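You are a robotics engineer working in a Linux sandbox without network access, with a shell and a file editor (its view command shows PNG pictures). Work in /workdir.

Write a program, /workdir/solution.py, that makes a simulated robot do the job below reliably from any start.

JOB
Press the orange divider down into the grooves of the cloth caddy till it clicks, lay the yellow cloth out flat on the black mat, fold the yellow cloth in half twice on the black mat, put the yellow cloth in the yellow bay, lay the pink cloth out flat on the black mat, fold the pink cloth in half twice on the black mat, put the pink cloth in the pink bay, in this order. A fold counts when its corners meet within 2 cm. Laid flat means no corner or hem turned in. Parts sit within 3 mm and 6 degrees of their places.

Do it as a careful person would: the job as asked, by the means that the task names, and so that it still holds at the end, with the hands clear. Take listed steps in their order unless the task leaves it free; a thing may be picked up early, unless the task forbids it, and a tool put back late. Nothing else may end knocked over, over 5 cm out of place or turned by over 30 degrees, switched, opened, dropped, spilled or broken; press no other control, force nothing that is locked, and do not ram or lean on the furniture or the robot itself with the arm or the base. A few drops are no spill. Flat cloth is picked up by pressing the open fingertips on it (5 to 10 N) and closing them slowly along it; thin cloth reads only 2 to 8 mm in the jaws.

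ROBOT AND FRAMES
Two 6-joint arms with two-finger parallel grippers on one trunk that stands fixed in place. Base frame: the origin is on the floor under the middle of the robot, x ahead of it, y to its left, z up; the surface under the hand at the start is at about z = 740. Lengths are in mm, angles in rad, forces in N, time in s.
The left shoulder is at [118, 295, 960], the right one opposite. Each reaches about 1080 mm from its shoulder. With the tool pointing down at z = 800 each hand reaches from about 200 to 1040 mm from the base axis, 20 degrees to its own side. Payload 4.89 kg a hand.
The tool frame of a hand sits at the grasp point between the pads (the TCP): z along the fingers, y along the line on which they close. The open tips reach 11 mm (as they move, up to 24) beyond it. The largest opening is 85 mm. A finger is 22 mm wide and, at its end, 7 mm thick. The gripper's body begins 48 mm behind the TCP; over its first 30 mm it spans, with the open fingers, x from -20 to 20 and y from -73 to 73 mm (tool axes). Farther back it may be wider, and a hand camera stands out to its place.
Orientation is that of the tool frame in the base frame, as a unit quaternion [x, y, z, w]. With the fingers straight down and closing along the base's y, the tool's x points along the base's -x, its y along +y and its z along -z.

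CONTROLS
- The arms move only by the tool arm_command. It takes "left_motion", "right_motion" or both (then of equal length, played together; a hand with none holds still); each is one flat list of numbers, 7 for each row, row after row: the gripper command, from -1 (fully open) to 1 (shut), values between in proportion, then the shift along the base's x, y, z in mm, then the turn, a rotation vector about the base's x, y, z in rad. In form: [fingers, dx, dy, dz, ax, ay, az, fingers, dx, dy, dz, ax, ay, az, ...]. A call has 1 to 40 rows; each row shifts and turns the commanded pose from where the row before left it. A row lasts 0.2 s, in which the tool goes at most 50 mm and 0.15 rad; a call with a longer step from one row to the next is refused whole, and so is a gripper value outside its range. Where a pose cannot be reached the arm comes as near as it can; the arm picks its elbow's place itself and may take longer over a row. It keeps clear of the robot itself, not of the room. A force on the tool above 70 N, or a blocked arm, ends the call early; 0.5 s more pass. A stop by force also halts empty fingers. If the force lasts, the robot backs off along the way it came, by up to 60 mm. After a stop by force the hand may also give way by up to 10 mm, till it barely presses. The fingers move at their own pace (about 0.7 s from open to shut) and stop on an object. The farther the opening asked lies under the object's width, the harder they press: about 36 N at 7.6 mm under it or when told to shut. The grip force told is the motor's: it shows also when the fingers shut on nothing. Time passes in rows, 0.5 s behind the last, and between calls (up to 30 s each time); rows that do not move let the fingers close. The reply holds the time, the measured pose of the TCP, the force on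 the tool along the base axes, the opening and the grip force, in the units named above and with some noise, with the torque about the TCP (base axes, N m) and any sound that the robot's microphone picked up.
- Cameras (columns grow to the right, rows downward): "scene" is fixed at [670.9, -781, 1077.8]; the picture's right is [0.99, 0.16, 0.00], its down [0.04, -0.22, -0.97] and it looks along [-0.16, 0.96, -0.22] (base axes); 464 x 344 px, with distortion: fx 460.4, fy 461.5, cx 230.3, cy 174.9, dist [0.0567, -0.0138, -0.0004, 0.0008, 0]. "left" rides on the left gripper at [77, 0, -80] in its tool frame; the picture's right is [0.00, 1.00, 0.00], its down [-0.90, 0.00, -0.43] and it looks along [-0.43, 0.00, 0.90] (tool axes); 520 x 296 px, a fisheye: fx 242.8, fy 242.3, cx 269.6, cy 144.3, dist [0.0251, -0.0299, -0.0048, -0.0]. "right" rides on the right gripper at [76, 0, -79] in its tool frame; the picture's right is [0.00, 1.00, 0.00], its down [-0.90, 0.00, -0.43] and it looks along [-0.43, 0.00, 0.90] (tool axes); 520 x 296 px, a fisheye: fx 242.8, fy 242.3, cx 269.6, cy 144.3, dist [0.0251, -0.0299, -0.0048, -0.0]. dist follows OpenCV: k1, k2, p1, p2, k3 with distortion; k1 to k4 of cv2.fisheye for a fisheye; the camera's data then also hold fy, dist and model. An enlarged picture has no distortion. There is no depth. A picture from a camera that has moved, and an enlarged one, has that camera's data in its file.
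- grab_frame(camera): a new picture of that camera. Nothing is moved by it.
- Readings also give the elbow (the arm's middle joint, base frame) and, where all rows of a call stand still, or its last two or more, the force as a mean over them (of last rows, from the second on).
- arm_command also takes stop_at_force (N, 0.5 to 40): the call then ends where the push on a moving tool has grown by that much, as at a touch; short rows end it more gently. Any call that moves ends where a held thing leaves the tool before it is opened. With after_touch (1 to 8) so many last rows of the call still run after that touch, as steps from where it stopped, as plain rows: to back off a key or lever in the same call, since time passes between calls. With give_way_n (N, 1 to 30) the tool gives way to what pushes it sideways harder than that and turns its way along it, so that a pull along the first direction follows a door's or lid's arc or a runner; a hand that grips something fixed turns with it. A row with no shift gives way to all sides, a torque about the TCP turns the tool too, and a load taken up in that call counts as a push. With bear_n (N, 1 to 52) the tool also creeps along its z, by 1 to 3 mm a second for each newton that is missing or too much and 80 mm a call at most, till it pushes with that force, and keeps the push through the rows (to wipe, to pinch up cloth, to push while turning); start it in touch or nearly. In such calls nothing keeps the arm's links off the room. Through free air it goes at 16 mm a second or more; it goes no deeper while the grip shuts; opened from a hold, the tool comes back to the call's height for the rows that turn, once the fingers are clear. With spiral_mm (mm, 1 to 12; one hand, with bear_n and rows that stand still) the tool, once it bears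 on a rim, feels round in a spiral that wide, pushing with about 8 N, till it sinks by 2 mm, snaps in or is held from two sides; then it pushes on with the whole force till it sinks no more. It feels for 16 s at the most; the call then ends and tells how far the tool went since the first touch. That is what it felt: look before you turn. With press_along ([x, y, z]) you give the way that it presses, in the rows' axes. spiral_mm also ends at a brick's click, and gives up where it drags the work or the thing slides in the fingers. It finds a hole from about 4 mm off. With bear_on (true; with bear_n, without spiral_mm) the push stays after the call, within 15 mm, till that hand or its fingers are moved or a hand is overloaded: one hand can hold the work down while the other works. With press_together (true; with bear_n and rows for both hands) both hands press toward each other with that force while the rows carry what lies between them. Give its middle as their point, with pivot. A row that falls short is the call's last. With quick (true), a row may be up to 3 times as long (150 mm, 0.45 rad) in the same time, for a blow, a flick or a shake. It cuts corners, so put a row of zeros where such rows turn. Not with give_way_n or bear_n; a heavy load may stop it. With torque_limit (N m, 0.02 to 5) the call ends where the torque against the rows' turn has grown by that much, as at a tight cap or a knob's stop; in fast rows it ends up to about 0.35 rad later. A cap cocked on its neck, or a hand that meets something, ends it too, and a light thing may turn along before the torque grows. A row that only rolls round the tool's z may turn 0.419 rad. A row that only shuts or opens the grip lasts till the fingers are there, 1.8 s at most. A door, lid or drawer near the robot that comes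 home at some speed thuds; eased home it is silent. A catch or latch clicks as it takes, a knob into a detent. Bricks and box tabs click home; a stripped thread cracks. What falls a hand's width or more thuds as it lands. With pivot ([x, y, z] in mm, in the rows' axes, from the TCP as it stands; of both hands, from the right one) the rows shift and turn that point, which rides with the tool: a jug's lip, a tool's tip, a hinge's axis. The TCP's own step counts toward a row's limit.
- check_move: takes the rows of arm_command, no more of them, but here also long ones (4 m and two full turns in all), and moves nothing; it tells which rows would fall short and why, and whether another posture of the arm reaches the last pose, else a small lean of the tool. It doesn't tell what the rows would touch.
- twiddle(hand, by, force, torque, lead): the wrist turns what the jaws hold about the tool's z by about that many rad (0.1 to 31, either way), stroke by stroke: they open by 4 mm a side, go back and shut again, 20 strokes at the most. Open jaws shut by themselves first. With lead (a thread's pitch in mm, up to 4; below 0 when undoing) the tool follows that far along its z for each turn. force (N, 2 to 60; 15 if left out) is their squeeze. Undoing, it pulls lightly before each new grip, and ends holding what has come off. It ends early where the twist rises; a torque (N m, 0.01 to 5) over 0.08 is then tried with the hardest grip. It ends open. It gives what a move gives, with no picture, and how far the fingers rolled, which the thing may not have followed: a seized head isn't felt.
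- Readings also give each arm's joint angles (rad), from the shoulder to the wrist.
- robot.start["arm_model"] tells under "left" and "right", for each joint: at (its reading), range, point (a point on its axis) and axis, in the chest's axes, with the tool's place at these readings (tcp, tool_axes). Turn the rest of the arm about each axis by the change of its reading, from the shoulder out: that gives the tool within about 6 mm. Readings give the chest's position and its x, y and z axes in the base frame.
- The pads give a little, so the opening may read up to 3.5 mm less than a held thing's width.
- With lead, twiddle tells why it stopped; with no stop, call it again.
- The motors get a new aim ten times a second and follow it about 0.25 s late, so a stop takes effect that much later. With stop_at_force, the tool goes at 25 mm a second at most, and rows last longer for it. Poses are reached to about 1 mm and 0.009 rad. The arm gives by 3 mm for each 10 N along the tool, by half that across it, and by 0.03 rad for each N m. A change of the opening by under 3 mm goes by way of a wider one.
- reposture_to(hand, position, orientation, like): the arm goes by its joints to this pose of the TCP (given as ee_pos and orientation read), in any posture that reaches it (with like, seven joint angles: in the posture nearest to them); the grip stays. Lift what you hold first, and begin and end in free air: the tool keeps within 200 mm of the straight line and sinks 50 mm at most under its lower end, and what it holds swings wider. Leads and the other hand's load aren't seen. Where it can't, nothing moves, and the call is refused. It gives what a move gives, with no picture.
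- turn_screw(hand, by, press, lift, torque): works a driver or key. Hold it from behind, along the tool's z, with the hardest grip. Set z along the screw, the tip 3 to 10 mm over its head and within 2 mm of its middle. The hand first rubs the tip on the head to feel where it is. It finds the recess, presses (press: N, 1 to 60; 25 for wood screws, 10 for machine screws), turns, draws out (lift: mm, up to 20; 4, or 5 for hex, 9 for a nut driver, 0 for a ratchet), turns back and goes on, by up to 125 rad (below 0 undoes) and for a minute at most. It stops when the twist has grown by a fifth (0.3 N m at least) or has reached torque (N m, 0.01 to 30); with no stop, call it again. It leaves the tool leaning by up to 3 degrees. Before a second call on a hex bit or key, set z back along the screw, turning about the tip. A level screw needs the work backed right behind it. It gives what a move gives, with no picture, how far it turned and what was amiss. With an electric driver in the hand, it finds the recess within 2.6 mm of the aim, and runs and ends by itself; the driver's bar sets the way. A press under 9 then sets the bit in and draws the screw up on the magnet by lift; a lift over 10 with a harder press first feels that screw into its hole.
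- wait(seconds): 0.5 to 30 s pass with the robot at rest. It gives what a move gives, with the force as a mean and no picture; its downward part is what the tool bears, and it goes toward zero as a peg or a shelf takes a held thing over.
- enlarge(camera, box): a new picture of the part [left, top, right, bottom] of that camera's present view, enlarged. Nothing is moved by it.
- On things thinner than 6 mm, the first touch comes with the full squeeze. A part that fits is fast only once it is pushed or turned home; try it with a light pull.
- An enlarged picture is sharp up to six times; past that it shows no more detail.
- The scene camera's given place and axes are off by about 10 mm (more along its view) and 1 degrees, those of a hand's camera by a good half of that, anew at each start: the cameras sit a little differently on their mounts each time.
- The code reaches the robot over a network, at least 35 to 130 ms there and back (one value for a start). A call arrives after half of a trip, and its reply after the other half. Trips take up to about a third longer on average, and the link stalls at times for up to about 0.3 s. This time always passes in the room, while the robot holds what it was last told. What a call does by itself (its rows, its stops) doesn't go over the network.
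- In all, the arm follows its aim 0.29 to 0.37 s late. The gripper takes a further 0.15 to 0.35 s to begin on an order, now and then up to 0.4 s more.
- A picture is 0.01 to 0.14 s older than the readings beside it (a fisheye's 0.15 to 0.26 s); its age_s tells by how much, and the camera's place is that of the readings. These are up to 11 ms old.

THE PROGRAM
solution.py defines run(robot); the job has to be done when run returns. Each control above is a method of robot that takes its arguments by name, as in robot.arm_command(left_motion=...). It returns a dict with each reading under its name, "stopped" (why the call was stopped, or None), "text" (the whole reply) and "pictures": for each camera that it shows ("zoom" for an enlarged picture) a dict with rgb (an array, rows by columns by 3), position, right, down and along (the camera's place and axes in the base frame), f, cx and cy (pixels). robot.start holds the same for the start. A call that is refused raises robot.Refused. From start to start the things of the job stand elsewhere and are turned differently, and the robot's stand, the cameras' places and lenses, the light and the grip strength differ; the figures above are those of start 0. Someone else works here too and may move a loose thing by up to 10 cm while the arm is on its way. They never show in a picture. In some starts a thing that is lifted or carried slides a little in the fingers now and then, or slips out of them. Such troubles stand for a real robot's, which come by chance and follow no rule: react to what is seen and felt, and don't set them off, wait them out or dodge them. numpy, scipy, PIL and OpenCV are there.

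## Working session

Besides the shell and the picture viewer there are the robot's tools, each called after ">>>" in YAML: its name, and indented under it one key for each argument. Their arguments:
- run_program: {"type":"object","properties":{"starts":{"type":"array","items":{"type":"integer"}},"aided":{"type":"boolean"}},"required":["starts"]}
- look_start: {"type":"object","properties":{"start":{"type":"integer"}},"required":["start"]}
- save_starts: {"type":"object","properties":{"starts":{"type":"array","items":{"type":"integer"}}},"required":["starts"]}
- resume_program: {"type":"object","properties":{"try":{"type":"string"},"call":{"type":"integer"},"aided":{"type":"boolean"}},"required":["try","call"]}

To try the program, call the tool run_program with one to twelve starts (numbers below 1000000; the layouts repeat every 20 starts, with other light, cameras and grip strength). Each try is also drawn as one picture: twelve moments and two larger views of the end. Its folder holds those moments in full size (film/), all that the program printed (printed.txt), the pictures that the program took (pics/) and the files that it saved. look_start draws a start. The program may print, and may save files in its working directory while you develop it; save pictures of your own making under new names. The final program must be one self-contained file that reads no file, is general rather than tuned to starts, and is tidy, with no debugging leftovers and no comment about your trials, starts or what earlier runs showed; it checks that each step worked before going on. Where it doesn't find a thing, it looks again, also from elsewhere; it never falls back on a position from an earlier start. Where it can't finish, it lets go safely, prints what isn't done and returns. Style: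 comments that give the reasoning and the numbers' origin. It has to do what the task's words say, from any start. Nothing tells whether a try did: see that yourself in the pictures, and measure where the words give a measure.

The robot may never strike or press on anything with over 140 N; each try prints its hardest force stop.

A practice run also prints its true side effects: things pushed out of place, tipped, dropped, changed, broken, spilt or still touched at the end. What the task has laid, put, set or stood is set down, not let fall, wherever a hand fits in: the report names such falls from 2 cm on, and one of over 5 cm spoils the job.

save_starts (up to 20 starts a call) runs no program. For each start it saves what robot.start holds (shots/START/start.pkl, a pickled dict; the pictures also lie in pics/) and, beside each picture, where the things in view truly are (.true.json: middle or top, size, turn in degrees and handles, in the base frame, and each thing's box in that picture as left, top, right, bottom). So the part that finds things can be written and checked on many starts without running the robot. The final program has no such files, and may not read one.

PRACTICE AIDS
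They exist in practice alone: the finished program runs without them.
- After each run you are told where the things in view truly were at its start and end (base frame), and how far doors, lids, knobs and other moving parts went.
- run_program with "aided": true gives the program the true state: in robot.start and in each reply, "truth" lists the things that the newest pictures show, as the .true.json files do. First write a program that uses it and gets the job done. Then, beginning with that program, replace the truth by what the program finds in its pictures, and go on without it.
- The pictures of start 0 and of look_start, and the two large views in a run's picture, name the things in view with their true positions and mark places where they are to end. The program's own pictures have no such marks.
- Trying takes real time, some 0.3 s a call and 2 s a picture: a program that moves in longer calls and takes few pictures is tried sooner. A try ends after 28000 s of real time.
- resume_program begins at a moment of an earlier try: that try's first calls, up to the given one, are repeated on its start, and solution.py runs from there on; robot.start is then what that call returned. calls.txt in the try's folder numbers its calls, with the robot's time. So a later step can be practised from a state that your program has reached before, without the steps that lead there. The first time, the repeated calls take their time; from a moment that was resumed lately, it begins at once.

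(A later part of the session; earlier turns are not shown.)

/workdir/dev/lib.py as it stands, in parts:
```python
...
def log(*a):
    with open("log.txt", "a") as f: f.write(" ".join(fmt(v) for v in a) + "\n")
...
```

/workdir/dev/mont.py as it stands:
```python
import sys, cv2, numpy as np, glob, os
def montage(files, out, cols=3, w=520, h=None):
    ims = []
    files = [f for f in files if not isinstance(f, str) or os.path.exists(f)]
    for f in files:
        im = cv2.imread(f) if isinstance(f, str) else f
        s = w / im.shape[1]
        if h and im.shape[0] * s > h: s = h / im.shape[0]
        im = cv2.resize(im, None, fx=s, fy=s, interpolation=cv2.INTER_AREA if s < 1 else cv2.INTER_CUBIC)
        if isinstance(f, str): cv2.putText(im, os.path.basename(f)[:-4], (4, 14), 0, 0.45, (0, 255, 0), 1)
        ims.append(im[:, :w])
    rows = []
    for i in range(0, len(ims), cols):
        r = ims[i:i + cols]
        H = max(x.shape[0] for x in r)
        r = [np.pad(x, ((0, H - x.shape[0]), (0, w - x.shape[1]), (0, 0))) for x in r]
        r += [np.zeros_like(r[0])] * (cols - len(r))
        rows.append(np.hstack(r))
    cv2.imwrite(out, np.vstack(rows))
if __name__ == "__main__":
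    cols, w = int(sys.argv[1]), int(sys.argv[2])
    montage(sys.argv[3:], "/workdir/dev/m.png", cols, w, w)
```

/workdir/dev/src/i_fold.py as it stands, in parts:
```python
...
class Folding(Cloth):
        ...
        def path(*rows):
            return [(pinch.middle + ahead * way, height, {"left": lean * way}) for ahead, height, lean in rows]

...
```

>>> run_program:
  starts: [452,453,454,455,456,457,458,459,460,461,462,463]

```text
start 452: the program ran to its end; ended at 724 s after 471 calls; force stops 0; side effects: none; picture: runs/046_start452/film.png
truly, at the start (base frame, mm): handled divider middle [706.0, -152.0, 788.0], turned 15.0 degrees; yellow cloth middle [630.0, 671.0, 755.0], its own corners [[554.0, 775.0, 747.0], [554.0, 568.0, 744.0], [705.0, 582.0, 741.0], [712.0, 776.0, 741.0]], 36% lying open; black mat top [730.0, 330.0, 740.0], turned 90.0 degrees; yellow bay top [828.0, 0.0, 744.0], turned 90.0 degrees; pink cloth middle [831.0, 671.0, 754.0], its own corners [[723.0, 769.0, 743.0], [744.0, 578.0, 741.0], [887.0, 573.0, 741.0], [900.0, 764.0, 741.0]], 37% lying open; pink bay top [632.0, 0.0, 744.0], turned 90.0 degrees; cloth caddy middle [730.0, 0.0, 760.0], turned -90.0 degrees; divider stand middle [706.0, -152.0, 751.0], turned 15.0 degrees
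truly, at the end (base frame, mm): handled divider middle [731.0, 1.0, 789.0], turned 90.0 degrees; yellow cloth middle [824.0, -7.0, 749.0], its own corners [[752.0, -85.0, 754.0], [748.0, -79.0, 747.0], [753.0, -63.0, 753.0], [763.0, -62.0, 762.0]], 27% lying open; black mat top [730.0, 330.0, 740.0], turned 90.0 degrees; yellow bay top [829.0, 1.0, 744.0], turned 90.0 degrees; pink cloth middle [632.0, 0.0, 749.0], its own corners [[706.0, -76.0, 745.0], [698.0, -78.0, 746.0], [692.0, -73.0, 748.0], [701.0, -64.0, 756.0]], 27% lying open; pink bay top [633.0, 1.0, 744.0], turned 90.0 degrees; silicone spacer middle [380.0, -305.0, 749.0], turned -90.0 degrees; silicone spacer middle [392.0, -355.0, 749.0], turned -90.0 degrees; carriage plate middle [540.0, -370.0, 762.0], turned -90.0 degrees; carriage rest middle [540.0, -370.0, 747.0], turned -90.0 degrees; silicone spacer middle [380.0, -405.0, 749.0], turned -90.0 degrees; silicone spacer middle [392.0, -455.0, 749.0], turned -90.0 degrees; divider stand middle [706.0, -152.0, 751.0], turned 16.0 degrees; belt clamp middle [380.0, -530.0, 749.0], turned -96.0 degrees; cloth caddy middle [731.0, 1.0, 760.0], turned -90.0 degrees
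The job is done.

start 453: the program ran to its end; ended at 633 s after 426 calls; force stops 0; side effects: none; picture: runs/046_start453/film.png
truly, at the start (base frame, mm): handled divider middle [592.0, -173.0, 788.0], turned 20.0 degrees; yellow cloth middle [630.0, 671.0, 755.0], its own corners [[554.0, 775.0, 747.0], [554.0, 568.0, 744.0], [705.0, 582.0, 741.0], [712.0, 776.0, 741.0]], 36% lying open; black mat top [730.0, 330.0, 740.0], turned 90.0 degrees; yellow bay top [828.0, 0.0, 744.0], turned 90.0 degrees; pink cloth middle [831.0, 671.0, 754.0], its own corners [[723.0, 769.0, 743.0], [744.0, 578.0, 741.0], [887.0, 573.0, 741.0], [900.0, 764.0, 741.0]], 37% lying open; pink bay top [632.0, 0.0, 744.0], turned 90.0 degrees; divider stand middle [592.0, -173.0, 751.0], turned 20.0 degrees; cloth caddy middle [730.0, 0.0, 760.0], turned -90.0 degrees
truly, at the end (base frame, mm): handled divider middle [732.0, 2.0, 789.0], turned 90.0 degrees; yellow cloth middle [822.0, -4.0, 749.0], its own corners [[742.0, -66.0, 745.0], [744.0, -62.0, 747.0], [743.0, -65.0, 752.0], [747.0, -69.0, 753.0]], 27% lying open; black mat top [730.0, 330.0, 740.0], turned 90.0 degrees; yellow bay top [830.0, 2.0, 744.0], turned 90.0 degrees; pink cloth middle [632.0, -1.0, 749.0], its own corners [[704.0, -70.0, 745.0], [701.0, -76.0, 745.0], [692.0, -76.0, 748.0], [696.0, -71.0, 753.0]], 26% lying open; pink bay top [634.0, 2.0, 744.0], turned 90.0 degrees; silicone spacer middle [380.0, -305.0, 749.0], turned -90.0 degrees; silicone spacer middle [392.0, -355.0, 749.0], turned -90.0 degrees; divider stand middle [592.0, -173.0, 751.0], turned 20.0 degrees; carriage plate middle [540.0, -370.0, 762.0], turned -90.0 degrees; carriage rest middle [540.0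, -370.0, 747.0], turned -90.0 degrees; silicone spacer middle [380.0, -405.0, 749.0], turned -90.0 degrees; silicone spacer middle [392.0, -455.0, 749.0], turned -90.0 degrees; belt clamp middle [380.0, -530.0, 749.0], turned -96.0 degrees; cloth caddy middle [732.0, 2.0, 760.0], turned -90.0 degrees
The job is done.

start 454: the program ran to its end; ended at 616 s after 393 calls; force stops 0; side effects: none; picture: runs/046_start454/film.png
truly, at the start (base frame, mm): handled divider middle [554.0, -165.0, 788.0], turned -15.0 degrees; yellow cloth middle [630.0, 671.0, 755.0], its own corners [[554.0, 775.0, 747.0], [554.0, 568.0, 744.0], [705.0, 582.0, 741.0], [712.0, 776.0, 741.0]], 36% lying open; black mat top [730.0, 330.0, 740.0], turned 90.0 degrees; yellow bay top [828.0, 0.0, 744.0], turned 90.0 degrees; pink cloth middle [831.0, 671.0, 754.0], its own corners [[723.0, 769.0, 743.0], [744.0, 578.0, 741.0], [887.0, 573.0, 741.0], [900.0, 764.0, 741.0]], 37% lying open; pink bay top [632.0, 0.0, 744.0], turned 90.0 degrees; cloth caddy middle [730.0, 0.0, 760.0], turned -90.0 degrees; divider stand middle [554.0, -165.0, 751.0], turned -15.0 degrees
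truly, at the end (base frame, mm): handled divider middle [731.0, -1.0, 789.0], turned 90.0 degrees; yellow cloth middle [826.0, -4.0, 749.0], its own corners [[751.0, -79.0, 745.0], [745.0, -66.0, 747.0], [745.0, -60.0, 750.0], [754.0, -65.0, 754.0]], 27% lying open; black mat top [730.0, 330.0, 740.0], turned 90.0 degrees; yellow bay top [829.0, -1.0, 744.0], turned 90.0 degrees; pink cloth middle [635.0, 2.0, 749.0], its own corners [[700.0, -77.0, 749.0], [694.0, -80.0, 747.0], [693.0, -78.0, 749.0], [702.0, -69.0, 757.0]], 26% lying open; pink bay top [633.0, -1.0, 744.0], turned 90.0 degrees; silicone spacer middle [380.0, -305.0, 749.0], turned -90.0 degrees; divider stand middle [554.0, -165.0, 751.0], turned -15.0 degrees; silicone spacer middle [392.0, -355.0, 749.0], turned -90.0 degrees; carriage plate middle [540.0, -370.0, 762.0], turned -90.0 degrees; carriage rest middle [540.0, -370.0, 747.0], turned -90.0 degrees; silicone spacer middle [380.0, -405.0, 749.0], turned -90.0 degrees; silicone spacer middle [392.0, -455.0, 749.0], turned -90.0 degrees; belt clamp middle [380.0, -530.0, 749.0], turned -96.0 degrees; cloth caddy middle [731.0, -1.0, 760.0], turned -90.0 degrees
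The job is done.

start 455: the program ran to its end; ended at 670 s after 422 calls; force stops 0; side effects: none; picture: runs/046_start455/film.png
truly, at the start (base frame, mm): handled divider middle [690.0, -170.0, 788.0], turned 8.0 degrees; yellow cloth middle [630.0, 671.0, 755.0], its own corners [[554.0, 775.0, 747.0], [554.0, 568.0, 744.0], [705.0, 582.0, 741.0], [712.0, 776.0, 741.0]], 36% lying open; black mat top [730.0, 330.0, 740.0], turned 90.0 degrees; yellow bay top [828.0, 0.0, 744.0], turned 90.0 degrees; pink cloth middle [831.0, 671.0, 754.0], its own corners [[723.0, 769.0, 743.0], [744.0, 578.0, 741.0], [887.0, 573.0, 741.0], [900.0, 764.0, 741.0]], 37% lying open; pink bay top [632.0, 0.0, 744.0], turned 90.0 degrees; cloth caddy middle [730.0, 0.0, 760.0], turned -90.0 degrees; divider stand middle [690.0, -170.0, 751.0], turned 8.0 degrees
truly, at the end (base frame, mm): handled divider middle [730.0, 0.0, 789.0], turned 90.0 degrees; yellow cloth middle [825.0, -6.0, 750.0], its own corners [[749.0, -71.0, 749.0], [746.0, -61.0, 745.0], [752.0, -71.0, 751.0], [750.0, -69.0, 752.0]], 26% lying open; black mat top [730.0, 330.0, 740.0], turned 90.0 degrees; yellow bay top [828.0, 1.0, 744.0], turned 90.0 degrees; pink cloth middle [629.0, 0.0, 748.0], its own corners [[698.0, -73.0, 750.0], [695.0, -77.0, 750.0], [693.0, -74.0, 751.0], [698.0, -70.0, 753.0]], 26% lying open; pink bay top [632.0, 0.0, 744.0], turned 90.0 degrees; silicone spacer middle [380.0, -305.0, 749.0], turned -90.0 degrees; silicone spacer middle [392.0, -355.0, 749.0], turned -90.0 degrees; carriage plate middle [540.0, -370.0, 762.0], turned -90.0 degrees; carriage rest middle [540.0, -370.0, 747.0], turned -90.0 degrees; silicone spacer middle [380.0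, -405.0, 749.0], turned -90.0 degrees; silicone spacer middle [392.0, -455.0, 749.0], turned -90.0 degrees; divider stand middle [690.0, -168.0, 751.0], turned 8.0 degrees; belt clamp middle [380.0, -530.0, 749.0], turned -96.0 degrees; cloth caddy middle [730.0, 0.0, 760.0], turned -90.0 degrees
The job is done.

start 456: the program ran to its end; ended at 639 s after 430 calls; force stops 0; side effects: none; picture: runs/046_start456/film.png
truly, at the start (base frame, mm): handled divider middle [670.0, -160.0, 788.0], turned -8.0 degrees; yellow cloth middle [630.0, 671.0, 755.0], its own corners [[554.0, 775.0, 747.0], [554.0, 568.0, 744.0], [705.0, 582.0, 741.0], [712.0, 776.0, 741.0]], 36% lying open; black mat top [730.0, 330.0, 740.0], turned 90.0 degrees; yellow bay top [828.0, 0.0, 744.0], turned 90.0 degrees; pink cloth middle [831.0, 671.0, 754.0], its own corners [[723.0, 769.0, 743.0], [744.0, 578.0, 741.0], [887.0, 573.0, 741.0], [900.0, 764.0, 741.0]], 37% lying open; pink bay top [632.0, 0.0, 744.0], turned 90.0 degrees; cloth caddy middle [730.0, 0.0, 760.0], turned -90.0 degrees; divider stand middle [670.0, -160.0, 751.0], turned -8.0 degrees
truly, at the end (base frame, mm): handled divider middle [732.0, 0.0, 789.0], turned 90.0 degrees; yellow cloth middle [826.0, 1.0, 749.0], its own corners [[746.0, -65.0, 745.0], [741.0, -55.0, 750.0], [745.0, -53.0, 755.0], [755.0, -61.0, 754.0]], 27% lying open; black mat top [730.0, 330.0, 740.0], turned 90.0 degrees; yellow bay top [830.0, 0.0, 744.0], turned 90.0 degrees; pink cloth middle [639.0, 1.0, 749.0], its own corners [[708.0, -79.0, 745.0], [706.0, -73.0, 748.0], [702.0, -72.0, 750.0], [707.0, -68.0, 753.0]], 26% lying open; pink bay top [634.0, 0.0, 744.0], turned 90.0 degrees;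 silicone spacer middle [380.0, -305.0, 749.0], turned -90.0 degrees; silicone spacer middle [392.0, -355.0, 749.0], turned -90.0 degrees; carriage plate middle [540.0, -370.0, 762.0], turned -90.0 degrees; carriage rest middle [540.0, -370.0, 747.0], turned -90.0 degrees; silicone spacer middle [380.0, -405.0, 749.0], turned -90.0 degrees; divider stand middle [670.0, -160.0, 751.0], turned -8.0 degrees; silicone spacer middle [392.0, -455.0, 749.0], turned -90.0 degrees; belt clamp middle [380.0, -530.0, 749.0], turned -96.0 degrees; cloth caddy middle [732.0, 0.0, 760.0], turned -90.0 degrees
The job is done.

start 457: the program ran to its end; ended at 669 s after 447 calls; force stops 0; side effects: none; picture: runs/046_start457/film.png
truly, at the start (base frame, mm): handled divider middle [704.0, -155.0, 788.0], turned 13.0 degrees; yellow cloth middle [630.0, 671.0, 755.0], its own corners [[554.0, 775.0, 747.0], [554.0, 568.0, 744.0], [705.0, 582.0, 741.0], [712.0, 776.0, 741.0]], 36% lying open; black mat top [730.0, 330.0, 740.0], turned 90.0 degrees; yellow bay top [828.0, 0.0, 744.0], turned 90.0 degrees; pink cloth middle [831.0, 671.0, 754.0], its own corners [[723.0, 769.0, 743.0], [744.0, 578.0, 741.0], [887.0, 573.0, 741.0], [900.0, 764.0, 741.0]], 37% lying open; pink bay top [632.0, 0.0, 744.0], turned 90.0 degrees; cloth caddy middle [730.0, 0.0, 760.0], turned -90.0 degrees; divider stand middle [704.0, -155.0, 751.0], turned 13.0 degrees
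truly, at the end (base frame, mm): handled divider middle [730.0, 0.0, 789.0], turned 90.0 degrees; yellow cloth middle [819.0, 1.0, 752.0], its own corners [[753.0, -76.0, 745.0], [752.0, -77.0, 750.0], [761.0, -68.0, 756.0], [765.0, -67.0, 757.0]], 26% lying open; black mat top [730.0, 330.0, 740.0], turned 90.0 degrees; yellow bay top [828.0, 0.0, 744.0], turned 90.0 degrees; pink cloth middle [633.0, 1.0, 750.0], its own corners [[676.0, -87.0, 752.0], [691.0, -64.0, 748.0], [696.0, -61.0, 750.0], [699.0, -70.0, 756.0]], 26% lying open; pink bay top [632.0, 0.0, 744.0], turned 90.0 degrees; silicone spacer middle [380.0, -305.0, 749.0], turned -90.0 degrees; silicone spacer middle [392.0, -355.0, 749.0], turned -90.0 degrees; carriage plate middle [540.0, -370.0, 762.0], turned -90.0 degrees; carriage rest middle [540.0, -370.0, 747.0], turned -90.0 degrees; silicone spacer middle [380.0, -405.0, 749.0], turned -90.0 degrees; silicone spacer middle [392.0, -455.0, 749.0], turned -90.0 degrees; divider stand middle [704.0, -155.0, 751.0], turned 13.0 degrees; belt clamp middle [380.0, -530.0, 749.0], turned -96.0 degrees; cloth caddy middle [730.0, 0.0, 760.0], turned -90.0 degrees
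The job is done.

start 458: the program ran to its end; ended at 710 s after 476 calls; force stops 0; side effects: none; picture: runs/046_start458/film.png
truly, at the start (base frame, mm): handled divider middle [755.0, -167.0, 788.0], turned 2.0 degrees; yellow cloth middle [630.0, 671.0, 755.0], its own corners [[554.0, 775.0, 747.0], [554.0, 568.0, 744.0], [705.0, 582.0, 741.0], [712.0, 776.0, 741.0]], 36% lying open; black mat top [730.0, 330.0, 740.0], turned 90.0 degrees; yellow bay top [828.0, 0.0, 744.0], turned 90.0 degrees; pink cloth middle [831.0, 671.0, 754.0], its own corners [[723.0, 769.0, 743.0], [744.0, 578.0, 741.0], [887.0, 573.0, 741.0], [900.0, 764.0, 741.0]], 37% lying open; pink bay top [632.0, 0.0, 744.0], turned 90.0 degrees; cloth caddy middle [730.0, 0.0, 760.0], turned -90.0 degrees; divider stand middle [755.0, -167.0, 751.0], turned 2.0 degrees
truly, at the end (base frame, mm): handled divider middle [732.0, 0.0, 789.0], turned 90.0 degrees; yellow cloth middle [834.0, 0.0, 749.0], its own corners [[764.0, -70.0, 745.0], [756.0, -62.0, 745.0], [756.0, -64.0, 753.0], [763.0, -73.0, 749.0]], 26% lying open; black mat top [730.0, 330.0, 740.0], turned 90.0 degrees; yellow bay top [830.0, 0.0, 744.0], turned 90.0 degrees; pink cloth middle [632.0, 4.0, 749.0], its own corners [[699.0, -76.0, 745.0], [697.0, -77.0, 746.0], [690.0, -70.0, 752.0], [696.0, -66.0, 756.0]], 27% lying open; pink bay top [634.0, 0.0, 744.0], turned 90.0 degrees; silicone spacer middle [380.0, -305.0, 749.0], turned -90.0 degrees; silicone spacer middle [392.0, -355.0, 749.0], turned -90.0 degrees; carriage plate middle [540.0, -370.0, 762.0], turned -90.0 degrees; silicone spacer middle [380.0, -405.0, 749.0], turned -90.0 degrees; silicone spacer middle [392.0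, -455.0, 749.0], turned -90.0 degrees; divider stand middle [755.0, -166.0, 751.0], turned 2.0 degrees; belt clamp middle [380.0, -530.0, 749.0], turned -96.0 degrees; cloth caddy middle [732.0, 0.0, 760.0], turned -90.0 degrees
The job is done.

start 459: the program ran to its end; ended at 681 s after 429 calls; force stops 0; side effects: none; picture: runs/046_start459/film.png
truly, at the start (base frame, mm): handled divider middle [669.0, -146.0, 788.0], turned -7.0 degrees; yellow cloth middle [630.0, 671.0, 755.0], its own corners [[554.0, 775.0, 747.0], [554.0, 568.0, 744.0], [705.0, 582.0, 741.0], [712.0, 776.0, 741.0]], 36% lying open; black mat top [730.0, 330.0, 740.0], turned 90.0 degrees; yellow bay top [828.0, 0.0, 744.0], turned 90.0 degrees; pink cloth middle [831.0, 671.0, 754.0], its own corners [[723.0, 769.0, 743.0], [744.0, 578.0, 741.0], [887.0, 573.0, 741.0], [900.0, 764.0, 741.0]], 37% lying open; pink bay top [632.0, 0.0, 744.0], turned 90.0 degrees; cloth caddy middle [730.0, 0.0, 760.0], turned -90.0 degrees; divider stand middle [669.0, -146.0, 751.0], turned -7.0 degrees
truly, at the end (base frame, mm): handled divider middle [730.0, 1.0, 789.0], turned 90.0 degrees; yellow cloth middle [833.0, 0.0, 749.0], its own corners [[752.0, -71.0, 745.0], [757.0, -65.0, 748.0], [757.0, -58.0, 749.0], [760.0, -65.0, 751.0]], 26% lying open; black mat top [730.0, 330.0, 740.0], turned 90.0 degrees; yellow bay top [828.0, 1.0, 744.0], turned 90.0 degrees; pink cloth middle [633.0, -2.0, 749.0], its own corners [[710.0, -77.0, 745.0], [706.0, -76.0, 747.0], [699.0, -69.0, 751.0], [700.0, -68.0, 753.0]], 27% lying open; pink bay top [632.0, 1.0, 744.0], turned 90.0 degrees; silicone spacer middle [380.0, -305.0, 749.0], turned -90.0 degrees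; silicone spacer middle [392.0, -355.0, 749.0], turned -90.0 degrees; carriage plate middle [540.0, -370.0, 762.0], turned -90.0 degrees; carriage rest middle [540.0, -370.0, 747.0], turned -90.0 degrees; silicone spacer middle [380.0, -405.0, 749.0], turned -90.0 degrees; divider stand middle [670.0, -146.0, 751.0], turned -7.0 degrees; silicone spacer middle [392.0, -455.0, 749.0], turned -90.0 degrees; belt clamp middle [380.0, -530.0, 749.0], turned -96.0 degrees; cloth caddy middle [730.0, 1.0, 760.0], turned -90.0 degrees
The job is done.

start 460: the program ran to its end; ended at 633 s after 411 calls; force stops 0; side effects: none; picture: runs/046_start460/film.png
truly, at the start (base frame, mm): handled divider middle [620.0, -181.0, 788.0], turned 3.0 degrees; yellow cloth middle [630.0, 671.0, 755.0], its own corners [[554.0, 775.0, 747.0], [554.0, 568.0, 744.0], [705.0, 582.0, 741.0], [712.0, 776.0, 741.0]], 36% lying open; black mat top [730.0, 330.0, 740.0], turned 90.0 degrees; yellow bay top [828.0, 0.0, 744.0], turned 90.0 degrees; pink cloth middle [831.0, 671.0, 754.0], its own corners [[723.0, 769.0, 743.0], [744.0, 578.0, 741.0], [887.0, 573.0, 741.0], [900.0, 764.0, 741.0]], 37% lying open; pink bay top [632.0, 0.0, 744.0], turned 90.0 degrees; cloth caddy middle [730.0, 0.0, 760.0], turned -90.0 degrees; divider stand middle [620.0, -181.0, 751.0], turned 3.0 degrees
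truly, at the end (base frame, mm): handled divider middle [731.0, 0.0, 789.0], turned 90.0 degrees; yellow cloth middle [827.0, 0.0, 749.0], its own corners [[753.0, -73.0, 746.0], [751.0, -70.0, 747.0], [755.0, -64.0, 753.0], [759.0, -66.0, 754.0]], 26% lying open; black mat top [730.0, 330.0, 740.0], turned 90.0 degrees; yellow bay top [829.0, 1.0, 744.0], turned 90.0 degrees; pink cloth middle [632.0, -1.0, 749.0], its own corners [[702.0, -77.0, 748.0], [699.0, -75.0, 750.0], [695.0, -75.0, 750.0], [701.0, -71.0, 751.0]], 26% lying open; pink bay top [633.0, 0.0, 744.0], turned 90.0 degrees; silicone spacer middle [380.0, -305.0, 749.0], turned -90.0 degrees; silicone spacer middle [392.0, -355.0, 749.0], turned -90.0 degrees; carriage plate middle [540.0, -370.0, 762.0], turned -90.0 degrees; divider stand middle [620.0, -181.0, 751.0], turned 3.0 degrees; silicone spacer middle [380.0, -405.0, 749.0], turned -90.0 degrees; silicone spacer middle [392.0, -455.0, 749.0], turned -90.0 degrees; belt clamp middle [380.0, -530.0, 749.0], turned -96.0 degrees; cloth caddy middle [731.0, 0.0, 760.0], turned -90.0 degrees
The job is done.

start 461: the program ran to its end; ended at 769 s after 498 calls; force stops 0; side effects: none; picture: runs/046_start461/film.png
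truly, at the start (base frame, mm): handled divider middle [673.0, -190.0, 788.0], turned 20.0 degrees; yellow cloth middle [630.0, 671.0, 755.0], its own corners [[554.0, 775.0, 747.0], [554.0, 568.0, 744.0], [705.0, 582.0, 741.0], [712.0, 776.0, 741.0]], 36% lying open; black mat top [730.0, 330.0, 740.0], turned 90.0 degrees; yellow bay top [828.0, 0.0, 744.0], turned 90.0 degrees; pink cloth middle [831.0, 671.0, 754.0], its own corners [[723.0, 769.0, 743.0], [744.0, 578.0, 741.0], [887.0, 573.0, 741.0], [900.0, 764.0, 741.0]], 37% lying open; pink bay top [632.0, 0.0, 744.0], turned 90.0 degrees; cloth caddy middle [730.0, 0.0, 760.0], turned -90.0 degrees; divider stand middle [673.0, -190.0, 751.0], turned 20.0 degrees
truly, at the end (base frame, mm): handled divider middle [731.0, -1.0, 789.0], turned 91.0 degrees; yellow cloth middle [836.0, -1.0, 749.0], its own corners [[763.0, -71.0, 745.0], [756.0, -63.0, 745.0], [755.0, -59.0, 746.0], [760.0, -66.0, 752.0]], 26% lying open; black mat top [730.0, 330.0, 740.0], turned 90.0 degrees; yellow bay top [829.0, -1.0, 744.0], turned 90.0 degrees; pink cloth middle [629.0, -4.0, 749.0], its own corners [[703.0, -72.0, 750.0], [701.0, -76.0, 749.0], [699.0, -74.0, 750.0], [701.0, -65.0, 757.0]], 26% lying open; pink bay top [633.0, -2.0, 744.0], turned 90.0 degrees; silicone spacer middle [380.0, -305.0, 749.0], turned -90.0 degrees; silicone spacer middle [392.0, -355.0, 749.0], turned -90.0 degrees; carriage plate middle [540.0, -370.0, 762.0], turned -90.0 degrees; carriage rest middle [540.0, -370.0, 747.0], turned -90.0 degrees; silicone spacer middle [380.0, -405.0, 749.0], turned -90.0 degrees; divider stand middle [673.0, -190.0, 751.0], turned 20.0 degrees; silicone spacer middle [392.0, -455.0, 749.0],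 turned -90.0 degrees; belt clamp middle [380.0, -530.0, 749.0], turned -96.0 degrees; cloth caddy middle [731.0, -1.0, 760.0], turned -90.0 degrees
The job is done.

start 462: the program ran to its end; ended at 746 s after 503 calls; force stops 0; side effects: none; picture: runs/046_start462/film.png
truly, at the start (base frame, mm): handled divider middle [620.0, -190.0, 788.0], turned 12.0 degrees; yellow cloth middle [630.0, 671.0, 755.0], its own corners [[554.0, 775.0, 747.0], [553.0, 568.0, 744.0], [705.0, 582.0, 741.0], [712.0, 776.0, 741.0]], 36% lying open; black mat top [730.0, 330.0, 740.0], turned 90.0 degrees; yellow bay top [828.0, 0.0, 744.0], turned 90.0 degrees; pink cloth middle [831.0, 671.0, 754.0], its own corners [[723.0, 769.0, 743.0], [744.0, 579.0, 741.0], [886.0, 574.0, 741.0], [900.0, 764.0, 741.0]], 37% lying open; pink bay top [632.0, 0.0, 744.0], turned 90.0 degrees; cloth caddy middle [730.0, 0.0, 760.0], turned -90.0 degrees; divider stand middle [620.0, -190.0, 751.0], turned 12.0 degrees
truly, at the end (base frame, mm): handled divider middle [730.0, -1.0, 789.0], turned 90.0 degrees; yellow cloth middle [827.0, 1.0, 751.0], its own corners [[752.0, -62.0, 745.0], [750.0, -59.0, 746.0], [751.0, -58.0, 749.0], [753.0, -65.0, 756.0]], 26% lying open; black mat top [730.0, 330.0, 740.0], turned 90.0 degrees; yellow bay top [828.0, -1.0, 744.0], turned 90.0 degrees; pink cloth middle [630.0, -5.0, 748.0], its own corners [[707.0, -76.0, 750.0], [702.0, -77.0, 750.0], [698.0, -74.0, 752.0], [700.0, -72.0, 753.0]], 26% lying open; pink bay top [632.0, 0.0, 744.0], turned 90.0 degrees; silicone spacer middle [380.0, -305.0, 749.0], turned -90.0 degrees; silicone spacer middle [392.0, -355.0, 749.0], turned -90.0 degrees; carriage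 plate middle [540.0, -370.0, 762.0], turned -90.0 degrees; divider stand middle [620.0, -190.0, 751.0], turned 12.0 degrees; carriage rest middle [540.0, -370.0, 747.0], turned -90.0 degrees; silicone spacer middle [380.0, -405.0, 749.0], turned -90.0 degrees; silicone spacer middle [392.0, -455.0, 749.0], turned -90.0 degrees; belt clamp middle [380.0, -530.0, 749.0], turned -96.0 degrees; cloth caddy middle [730.0, -1.0, 760.0], turned -90.0 degrees
The job is done.

start 463: the program ran to its end; ended at 684 s after 429 calls; force stops 0; side effects: none; picture: runs/046_start463/film.png
truly, at the start (base frame, mm): handled divider middle [780.0, -194.0, 788.0], turned 11.0 degrees; yellow cloth middle [630.0, 671.0, 755.0], its own corners [[554.0, 775.0, 747.0], [554.0, 568.0, 744.0], [705.0, 582.0, 741.0], [712.0, 776.0, 741.0]], 36% lying open; black mat top [730.0, 330.0, 740.0], turned 90.0 degrees; yellow bay top [828.0, 0.0, 744.0], turned 90.0 degrees; pink cloth middle [831.0, 671.0, 754.0], its own corners [[723.0, 769.0, 743.0], [744.0, 578.0, 741.0], [887.0, 573.0, 741.0], [900.0, 764.0, 741.0]], 37% lying open; pink bay top [632.0, 0.0, 744.0], turned 90.0 degrees; cloth caddy middle [730.0, 0.0, 760.0], turned -90.0 degrees; divider stand middle [780.0, -194.0, 751.0], turned 11.0 degrees; silicone spacer middle [380.0, -305.0, 749.0], turned -90.0 degrees; carriage plate middle [540.0, -370.0, 762.0], turned -90.0 degrees
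truly, at the end (base frame, mm): handled divider middle [731.0, 0.0, 789.0], turned 90.0 degrees; yellow cloth middle [827.0, 4.0, 749.0], its own corners [[752.0, -66.0, 745.0], [753.0, -63.0, 747.0], [753.0, -59.0, 748.0], [756.0, -68.0, 753.0]], 26% lying open; black mat top [730.0, 330.0, 740.0], turned 90.0 degrees; yellow bay top [829.0, 0.0, 744.0], turned 90.0 degrees; pink cloth middle [629.0, -5.0, 749.0], its own corners [[697.0, -81.0, 745.0], [695.0, -77.0, 747.0], [694.0, -76.0, 749.0], [697.0, -77.0, 751.0]], 26% lying open; pink bay top [633.0, 0.0, 744.0], turned 90.0 degrees; silicone spacer middle [380.0, -305.0, 749.0], turned -90.0 degrees; silicone spacer middle [392.0, -355.0, 749.0], turned -90.0 degrees; carriage plate middle [540.0, -370.0, 762.0], turned -90.0 degrees; carriage rest middle [540.0, -370.0, 747.0], turned -90.0 degrees; silicone spacer middle [380.0, -405.0, 749.0], turned -90.0 degrees; silicone spacer middle [392.0, -455.0, 749.0], turned -90.0 degrees; belt clamp middle [380.0, -530.0, 749.0], turned -96.0 degrees; divider stand middle [780.0, -194.0, 751.0], turned 11.0 degrees; cloth caddy middle [731.0, 0.0, 760.0], turned -90.0 degrees
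The job is done.
```

```bash
cd /workdir/runs; ls 046_start452; cat 046_start452/printed.txt; tail -3 046_start452/calls.txt | cut -c1-200
```

```text
calls.txt
film
film.png
pics
printed.txt
solution.py
The job is done.
469 717.8 s enlarge
470 722.8 s arm_command
471 724.0 s wait
```

```bash
cd /workdir/runs; ls 046_start452/pics | grep png | tr '\n' ' ' | cut -c1-2500; echo; ls 046_start457/pics | grep png | tail -12 | tr '\n' ' '; cat ../dev/pick.py
```

```text
000_left.png 000_right.png 000_scene.png 001_left.png 002_right.png 007_left.png 017_zoom.png 021_zoom.png 024_zoom.png 028_zoom.png 032_zoom.png 037_right.png 040_zoom.png 044_zoom.png 048_zoom.png 051_right.png 055_zoom.png 058_zoom.png 062_right.png 074_zoom.png 102_left.png 105_zoom.png 108_left.png 119_zoom.png 123_left.png 134_zoom.png 138_left.png 149_zoom.png 152_left.png 163_zoom.png 166_left.png 177_zoom.png 181_left.png 191_zoom.png 194_left.png 205_zoom.png 208_left.png 219_zoom.png 222_left.png 233_zoom.png 243_left.png 268_zoom.png 271_zoom.png 279_left.png 300_zoom.png 303_zoom.png 304_right.png 307_zoom.png 312_zoom.png 319_left.png 349_zoom.png 352_left.png 355_zoom.png 359_left.png 368_zoom.png 371_left.png 382_zoom.png 385_left.png 395_zoom.png 399_left.png 409_zoom.png 418_left.png 443_zoom.png 446_zoom.png 453_left.png 476_zoom.png 480_zoom.png 481_right.png 484_zoom.png 488_zoom.png 494_left.png 519_zoom.png 

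392_zoom.png 401_left.png 424_zoom.png 427_zoom.png 435_left.png 454_zoom.png 457_zoom.png 458_right.png 461_zoom.png 465_zoom.png 472_left.png 497_zoom.png import sys, glob, re
from mont import montage
# pick.py run cols width starts pattern:offset:occurrence ...
run, cols, w = sys.argv[1], int(sys.argv[2]), int(sys.argv[3])
files = []
for s in sys.argv[4].split(','):
    d = f'/workdir/runs/{run}_start{s}'
    L = open(d + '/log.txt').read().split('\n')
    for spec in sys.argv[5:]:
        pat, off, occ = spec.split(':')
        hits = [i for i, l in enumerate(L) if re.match(pat, l)]
        if int(occ) >= len(hits): continue
        n = sum('view v/' in l for l in L[:hits[int(occ)]]) + int(off)
        files += glob.glob(f'{d}/v/{n:03d}_*.png')
montage(files, '/workdir/dev/m.png', cols, w, w)
```

```bash
cd /workdir/dev; cat > upick.py <<'EOF'
import sys, glob, os
from mont import montage
# upick.py run width start:cloth ...   (unaided runs) -> packet, stack close-up(s), bay
files = []
for spec in sys.argv[3:]:
    s, c = spec.split(':')
    P = sorted(glob.glob(f'/workdir/runs/{sys.argv[1]}_start{s}/pics/*.png'))
    rights = [i for i, p in enumerate(P) if p.endswith('right.png') and int(os.path.basename(p)[:3]) > 150]
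    i = rights[int(c)]
    seq = [P[i - 2], P[i + 2]]
    j = i + 4
    if j + 2 < len(P) and P[j + 1].endswith('zoom.png'): seq.append(P[j + 1]); j += 3
    else: seq.append(P[i + 3])
    files += seq + [P[j]]
montage(files, '/workdir/dev/m.png', 4, int(sys.argv[2]), int(sys.argv[2]))
EOF
python3 upick.py 046 380 452:0 454:0 457:1
```

```text
(no output)
```

View /workdir/dev/m.png

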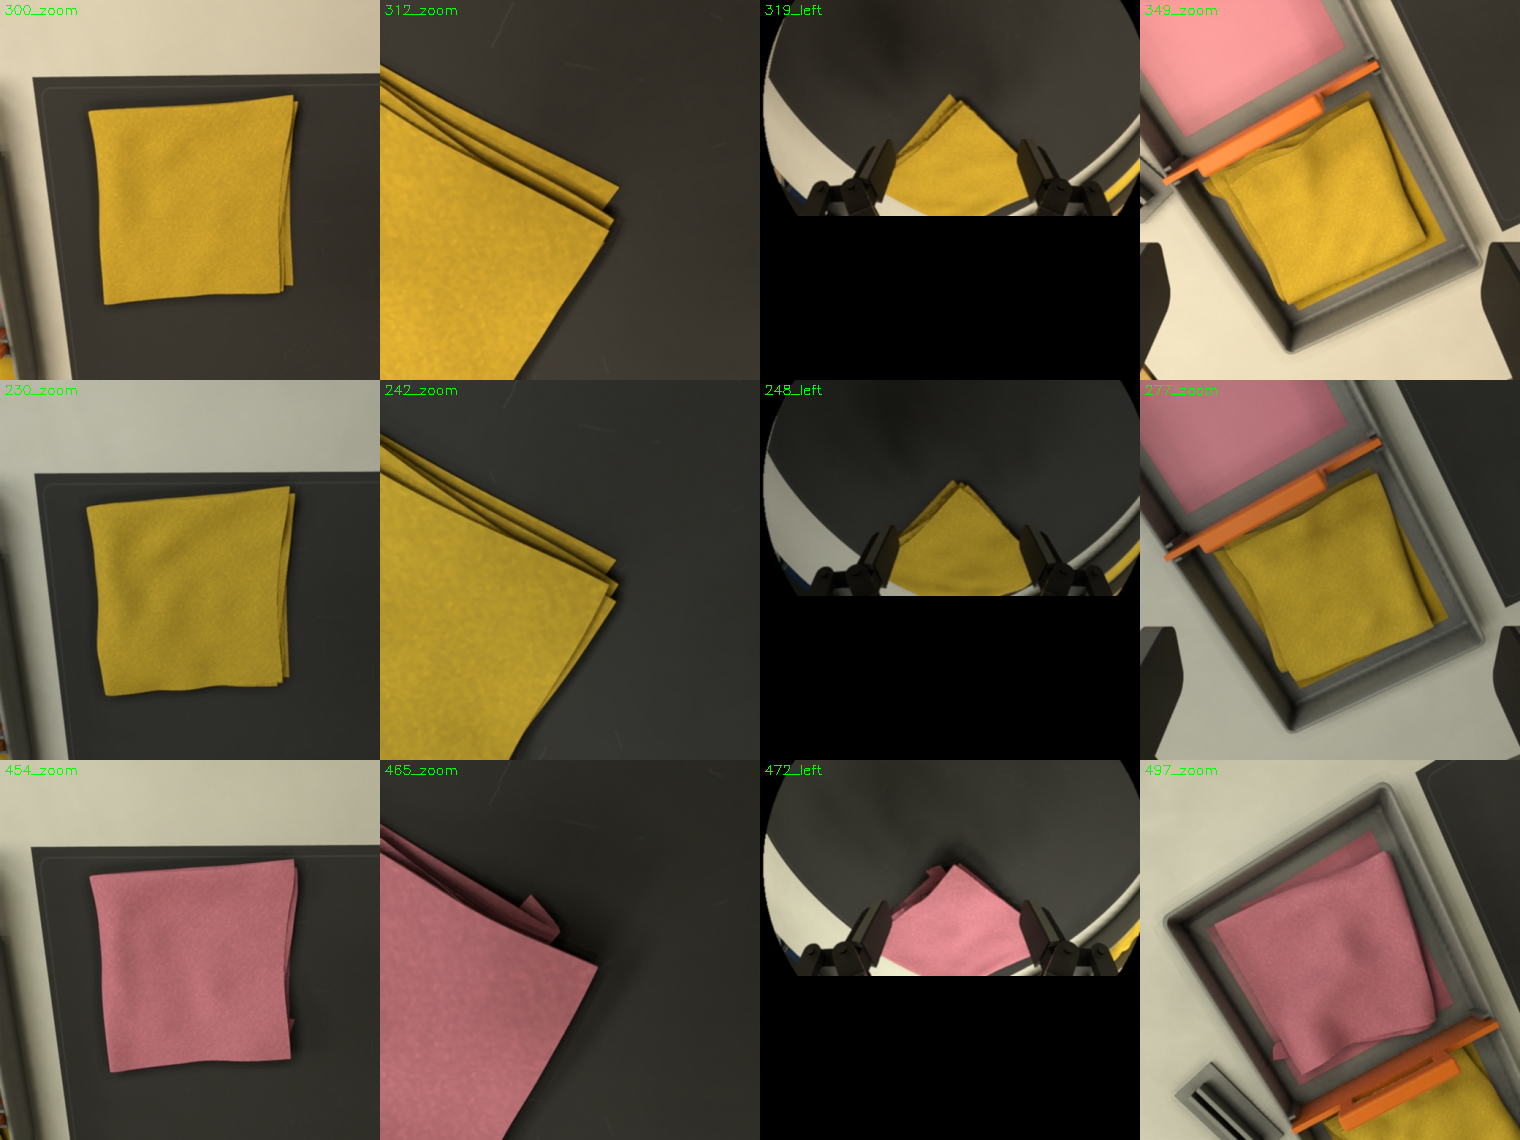

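```bash
cd /workdir/dev; cat > t40.py <<'EOF'
import glob, re, sys, ast
import numpy as np
np.set_printoptions(precision=1, suppress=True, linewidth=200)
def S(P): return np.linalg.norm(P - P[:, None], axis=2).max()
D = {}
for run in sys.argv[1:]:
  for d in sorted(glob.glob(f'/workdir/runs/{run}_*')):
    seq = {}
    for l in open(d + '/log.txt'):
        m = re.match(r'\s+TRUE (\w+) cloth (\[\[.*?\]\])', l)
        if m: seq.setdefault(m[1], []).append(np.array(ast.literal_eval(m[2]), float))
    for col, Ts in seq.items():
        strip = [T for T in Ts if np.linalg.norm(T[0]-T[1]) < 40 and S(T) > 250 and T[:,2].max() < 770]
        mat = [T for T in Ts if S(T) < 60 and T[0, 1] > 150 and T[:,2].max() < 775]
        bay = [T for T in Ts if S(T) < 60 and T[0, 1] < 0]
        if strip and mat and bay: D.setdefault(col, []).append((d[-12:], strip[0], mat[0], mat[-1], bay[-1]))
for col, rows in D.items():
    print(col, len(rows))
    A = np.array([[r[1][0]-r[1][1], r[1][3]-r[1][2]] for r in rows]); print(' strip', A.mean(0).tolist().__repr__()[:0], A.mean(0).ravel(), A.std(0).ravel())
    A = np.array([r[2] - [*r[2].mean(0)[:2], 740] for r in rows]); print(' mat xy ', A.mean(0).ravel(), '\n     sd ', A.std(0).ravel())
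    out = np.array([[1, 1, 0], [-1, 1, 0], [0, 0, 2**.5]]) / 2 ** .5
    M = np.array([(r[3] - [*r[3].mean(0)[:2], 740]) @ out.T for r in rows]); print(' mat out', M.mean(0).ravel(), '\n     sd ', M.std(0).ravel())
    s = -1 if col == 'yellow' else 1
    way = np.array([[s, -1, 0], [1, s, 0], [0, 0, 2**.5]]) / 2 ** .5
    B = np.array([(r[4] - [*r[4].mean(0)[:2], 744]) @ way.T for r in rows]); print(' bay    ', B.mean(0).ravel(), '\n     sd ', B.std(0).ravel())
    print(' corr   ', np.array([np.corrcoef(M.reshape(len(M), -1)[:, i], B.reshape(len(M), -1)[:, i])[0, 1] for i in range(12)]))
    print(' S', [(int(S(r[2])), int(S(r[4]))) for r in rows])
EOF
python3 t40.py 042 043; grep -l "put_away\|def bay\|lay_in" e*.py | tr '\n' ' '
```

```text
yellow 24
 strip  [-3.2  7.   4.9 -1.9  1.8  1.4] [1.2 1.3 1.8 1.2 1.3 0.5]
 mat xy  [-3.3  7.8  1.   1.5 -0.1  2.5  3.5 -6.7  3.3 -1.7 -1.   6.1] 
     sd  [0.8 1.3 0.  1.1 1.8 1.5 1.4 2.  0.8 1.4 1.5 1.1]
 mat out [ 3.3  6.8  1.3  1.  -1.4  2.8 -2.3 -6.1  4.2 -2.1  0.7  7.2] 
     sd  [1.1 2.  1.1 1.3 1.7 1.3 1.3 2.2 1.7 1.4 1.9 2.4]
 bay     [ 3.3  3.   2.3  0.9 -2.2  3.7 -2.4 -3.3  7.7 -1.7  2.5 10.9] 
     sd  [2.5 3.5 2.  1.6 1.5 1.8 1.8 1.8 3.  2.2 2.7 5.8]
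 corr    [-0.   0.4  0.4  0.3  0.5  0.3  0.5 -0.   0.4  0.3  0.6  0.5]
 S [(16, 11), (14, 11), (12, 13), (15, 15), (17, 16), (17, 15), (17, 13), (15, 11), (18, 13), (21, 18), (17, 11), (16, 12), (17, 14), (15, 11), (20, 14), (14, 12), (18, 10), (14, 17), (13, 12), (16, 16), (8, 12), (21, 34), (17, 12), (14, 14)]
pink 23
 strip  [-2.6  7.   2.3 -2.1  1.   1.7] [1.  1.1 0.5 1.1 1.2 0.5]
 mat xy  [-4.   7.8  1.   2.  -1.2  2.4  3.4 -6.3  3.4 -1.3 -0.3  6.5] 
     sd  [0.9 1.1 0.  0.8 1.4 0.9 0.9 1.2 0.7 0.8 1.3 0.8]
 mat out [ 2.7  7.9  1.3  0.5 -2.4  2.4 -1.9 -6.4  4.  -1.3  0.9  7. ] 
     sd  [1.3 2.9 0.8 1.1 1.4 0.9 0.7 1.9 1.5 0.7 2.3 1.6]
 bay     [ 3.3  3.4  3.2  1.8 -0.4  3.8 -3.  -4.2  5.5 -2.   1.2  8.5] 
     sd  [2.4 4.3 2.1 1.6 2.4 2.  1.9 2.9 2.3 2.4 2.9 3.1]
 corr    [ 0.2 -0.2  0.3  0.5  0.3 -0.2  0.2  0.2  0.3  0.4  0.2  0.5]
 S [(17, 8), (14, 10), (15, 13), (13, 16), (15, 24), (14, 13), (14, 24), (19, 12), (15, 15), (17, 27), (22, 15), (18, 6), (19, 13), (17, 8), (17, 6), (16, 4), (17, 12), (14, 11), (16, 7), (13, 4), (13, 5), (15, 12), (11, 8)]
e27.py e30.py edit2.py 
```

```bash
cd /workdir/dev; grep -n -i "skew\|shift" e2*.py e3*.py | cut -c1-220 | head -40; echo; cat e30.py | head -70
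```

```text
e30.py:1:F1 = [dict(lean=.7), dict(shift=(8, 5)), dict(lead=25), dict(early=True), dict(trim=((-120, 0), 30, 20.)), dict(lead=-25)]
e33.py:15:    self.SKEW = [0, .2][k % 2]; self.STROKE = [1, 4][k // 2 % 2]

F1 = [dict(lean=.7), dict(shift=(8, 5)), dict(lead=25), dict(early=True), dict(trim=((-120, 0), 30, 20.)), dict(lead=-25)]
F2 = [dict(drift=40), dict(drift=-40), dict(ahead=20), dict(ahead=-20), dict(slack=-3), dict(slack=8), dict(early=True), dict(top=185)]
def run(robot):
    b, k = quick(robot)
    for n, colour in enumerate(CLOTHS):
        NAMES[:] = [colour + " cloth"]
        f = X(b, colour); u = (k + 3 * n) % 6; v = (k + 12 * n) // 3; q = (k + n) % 2
        log("VARIANT |", f"A{u} B{v} Q{q}", colour[0])
        p = f.sq(f.f2(f.f1(f.spread(), **F1[u]), **F2[v]), q)
        if n == 0: f.put_away(p)
    b.park("left"); b.arms.go({"right": Pose(b.over([400, -700], 260), tool_axes(-1.5))})
```

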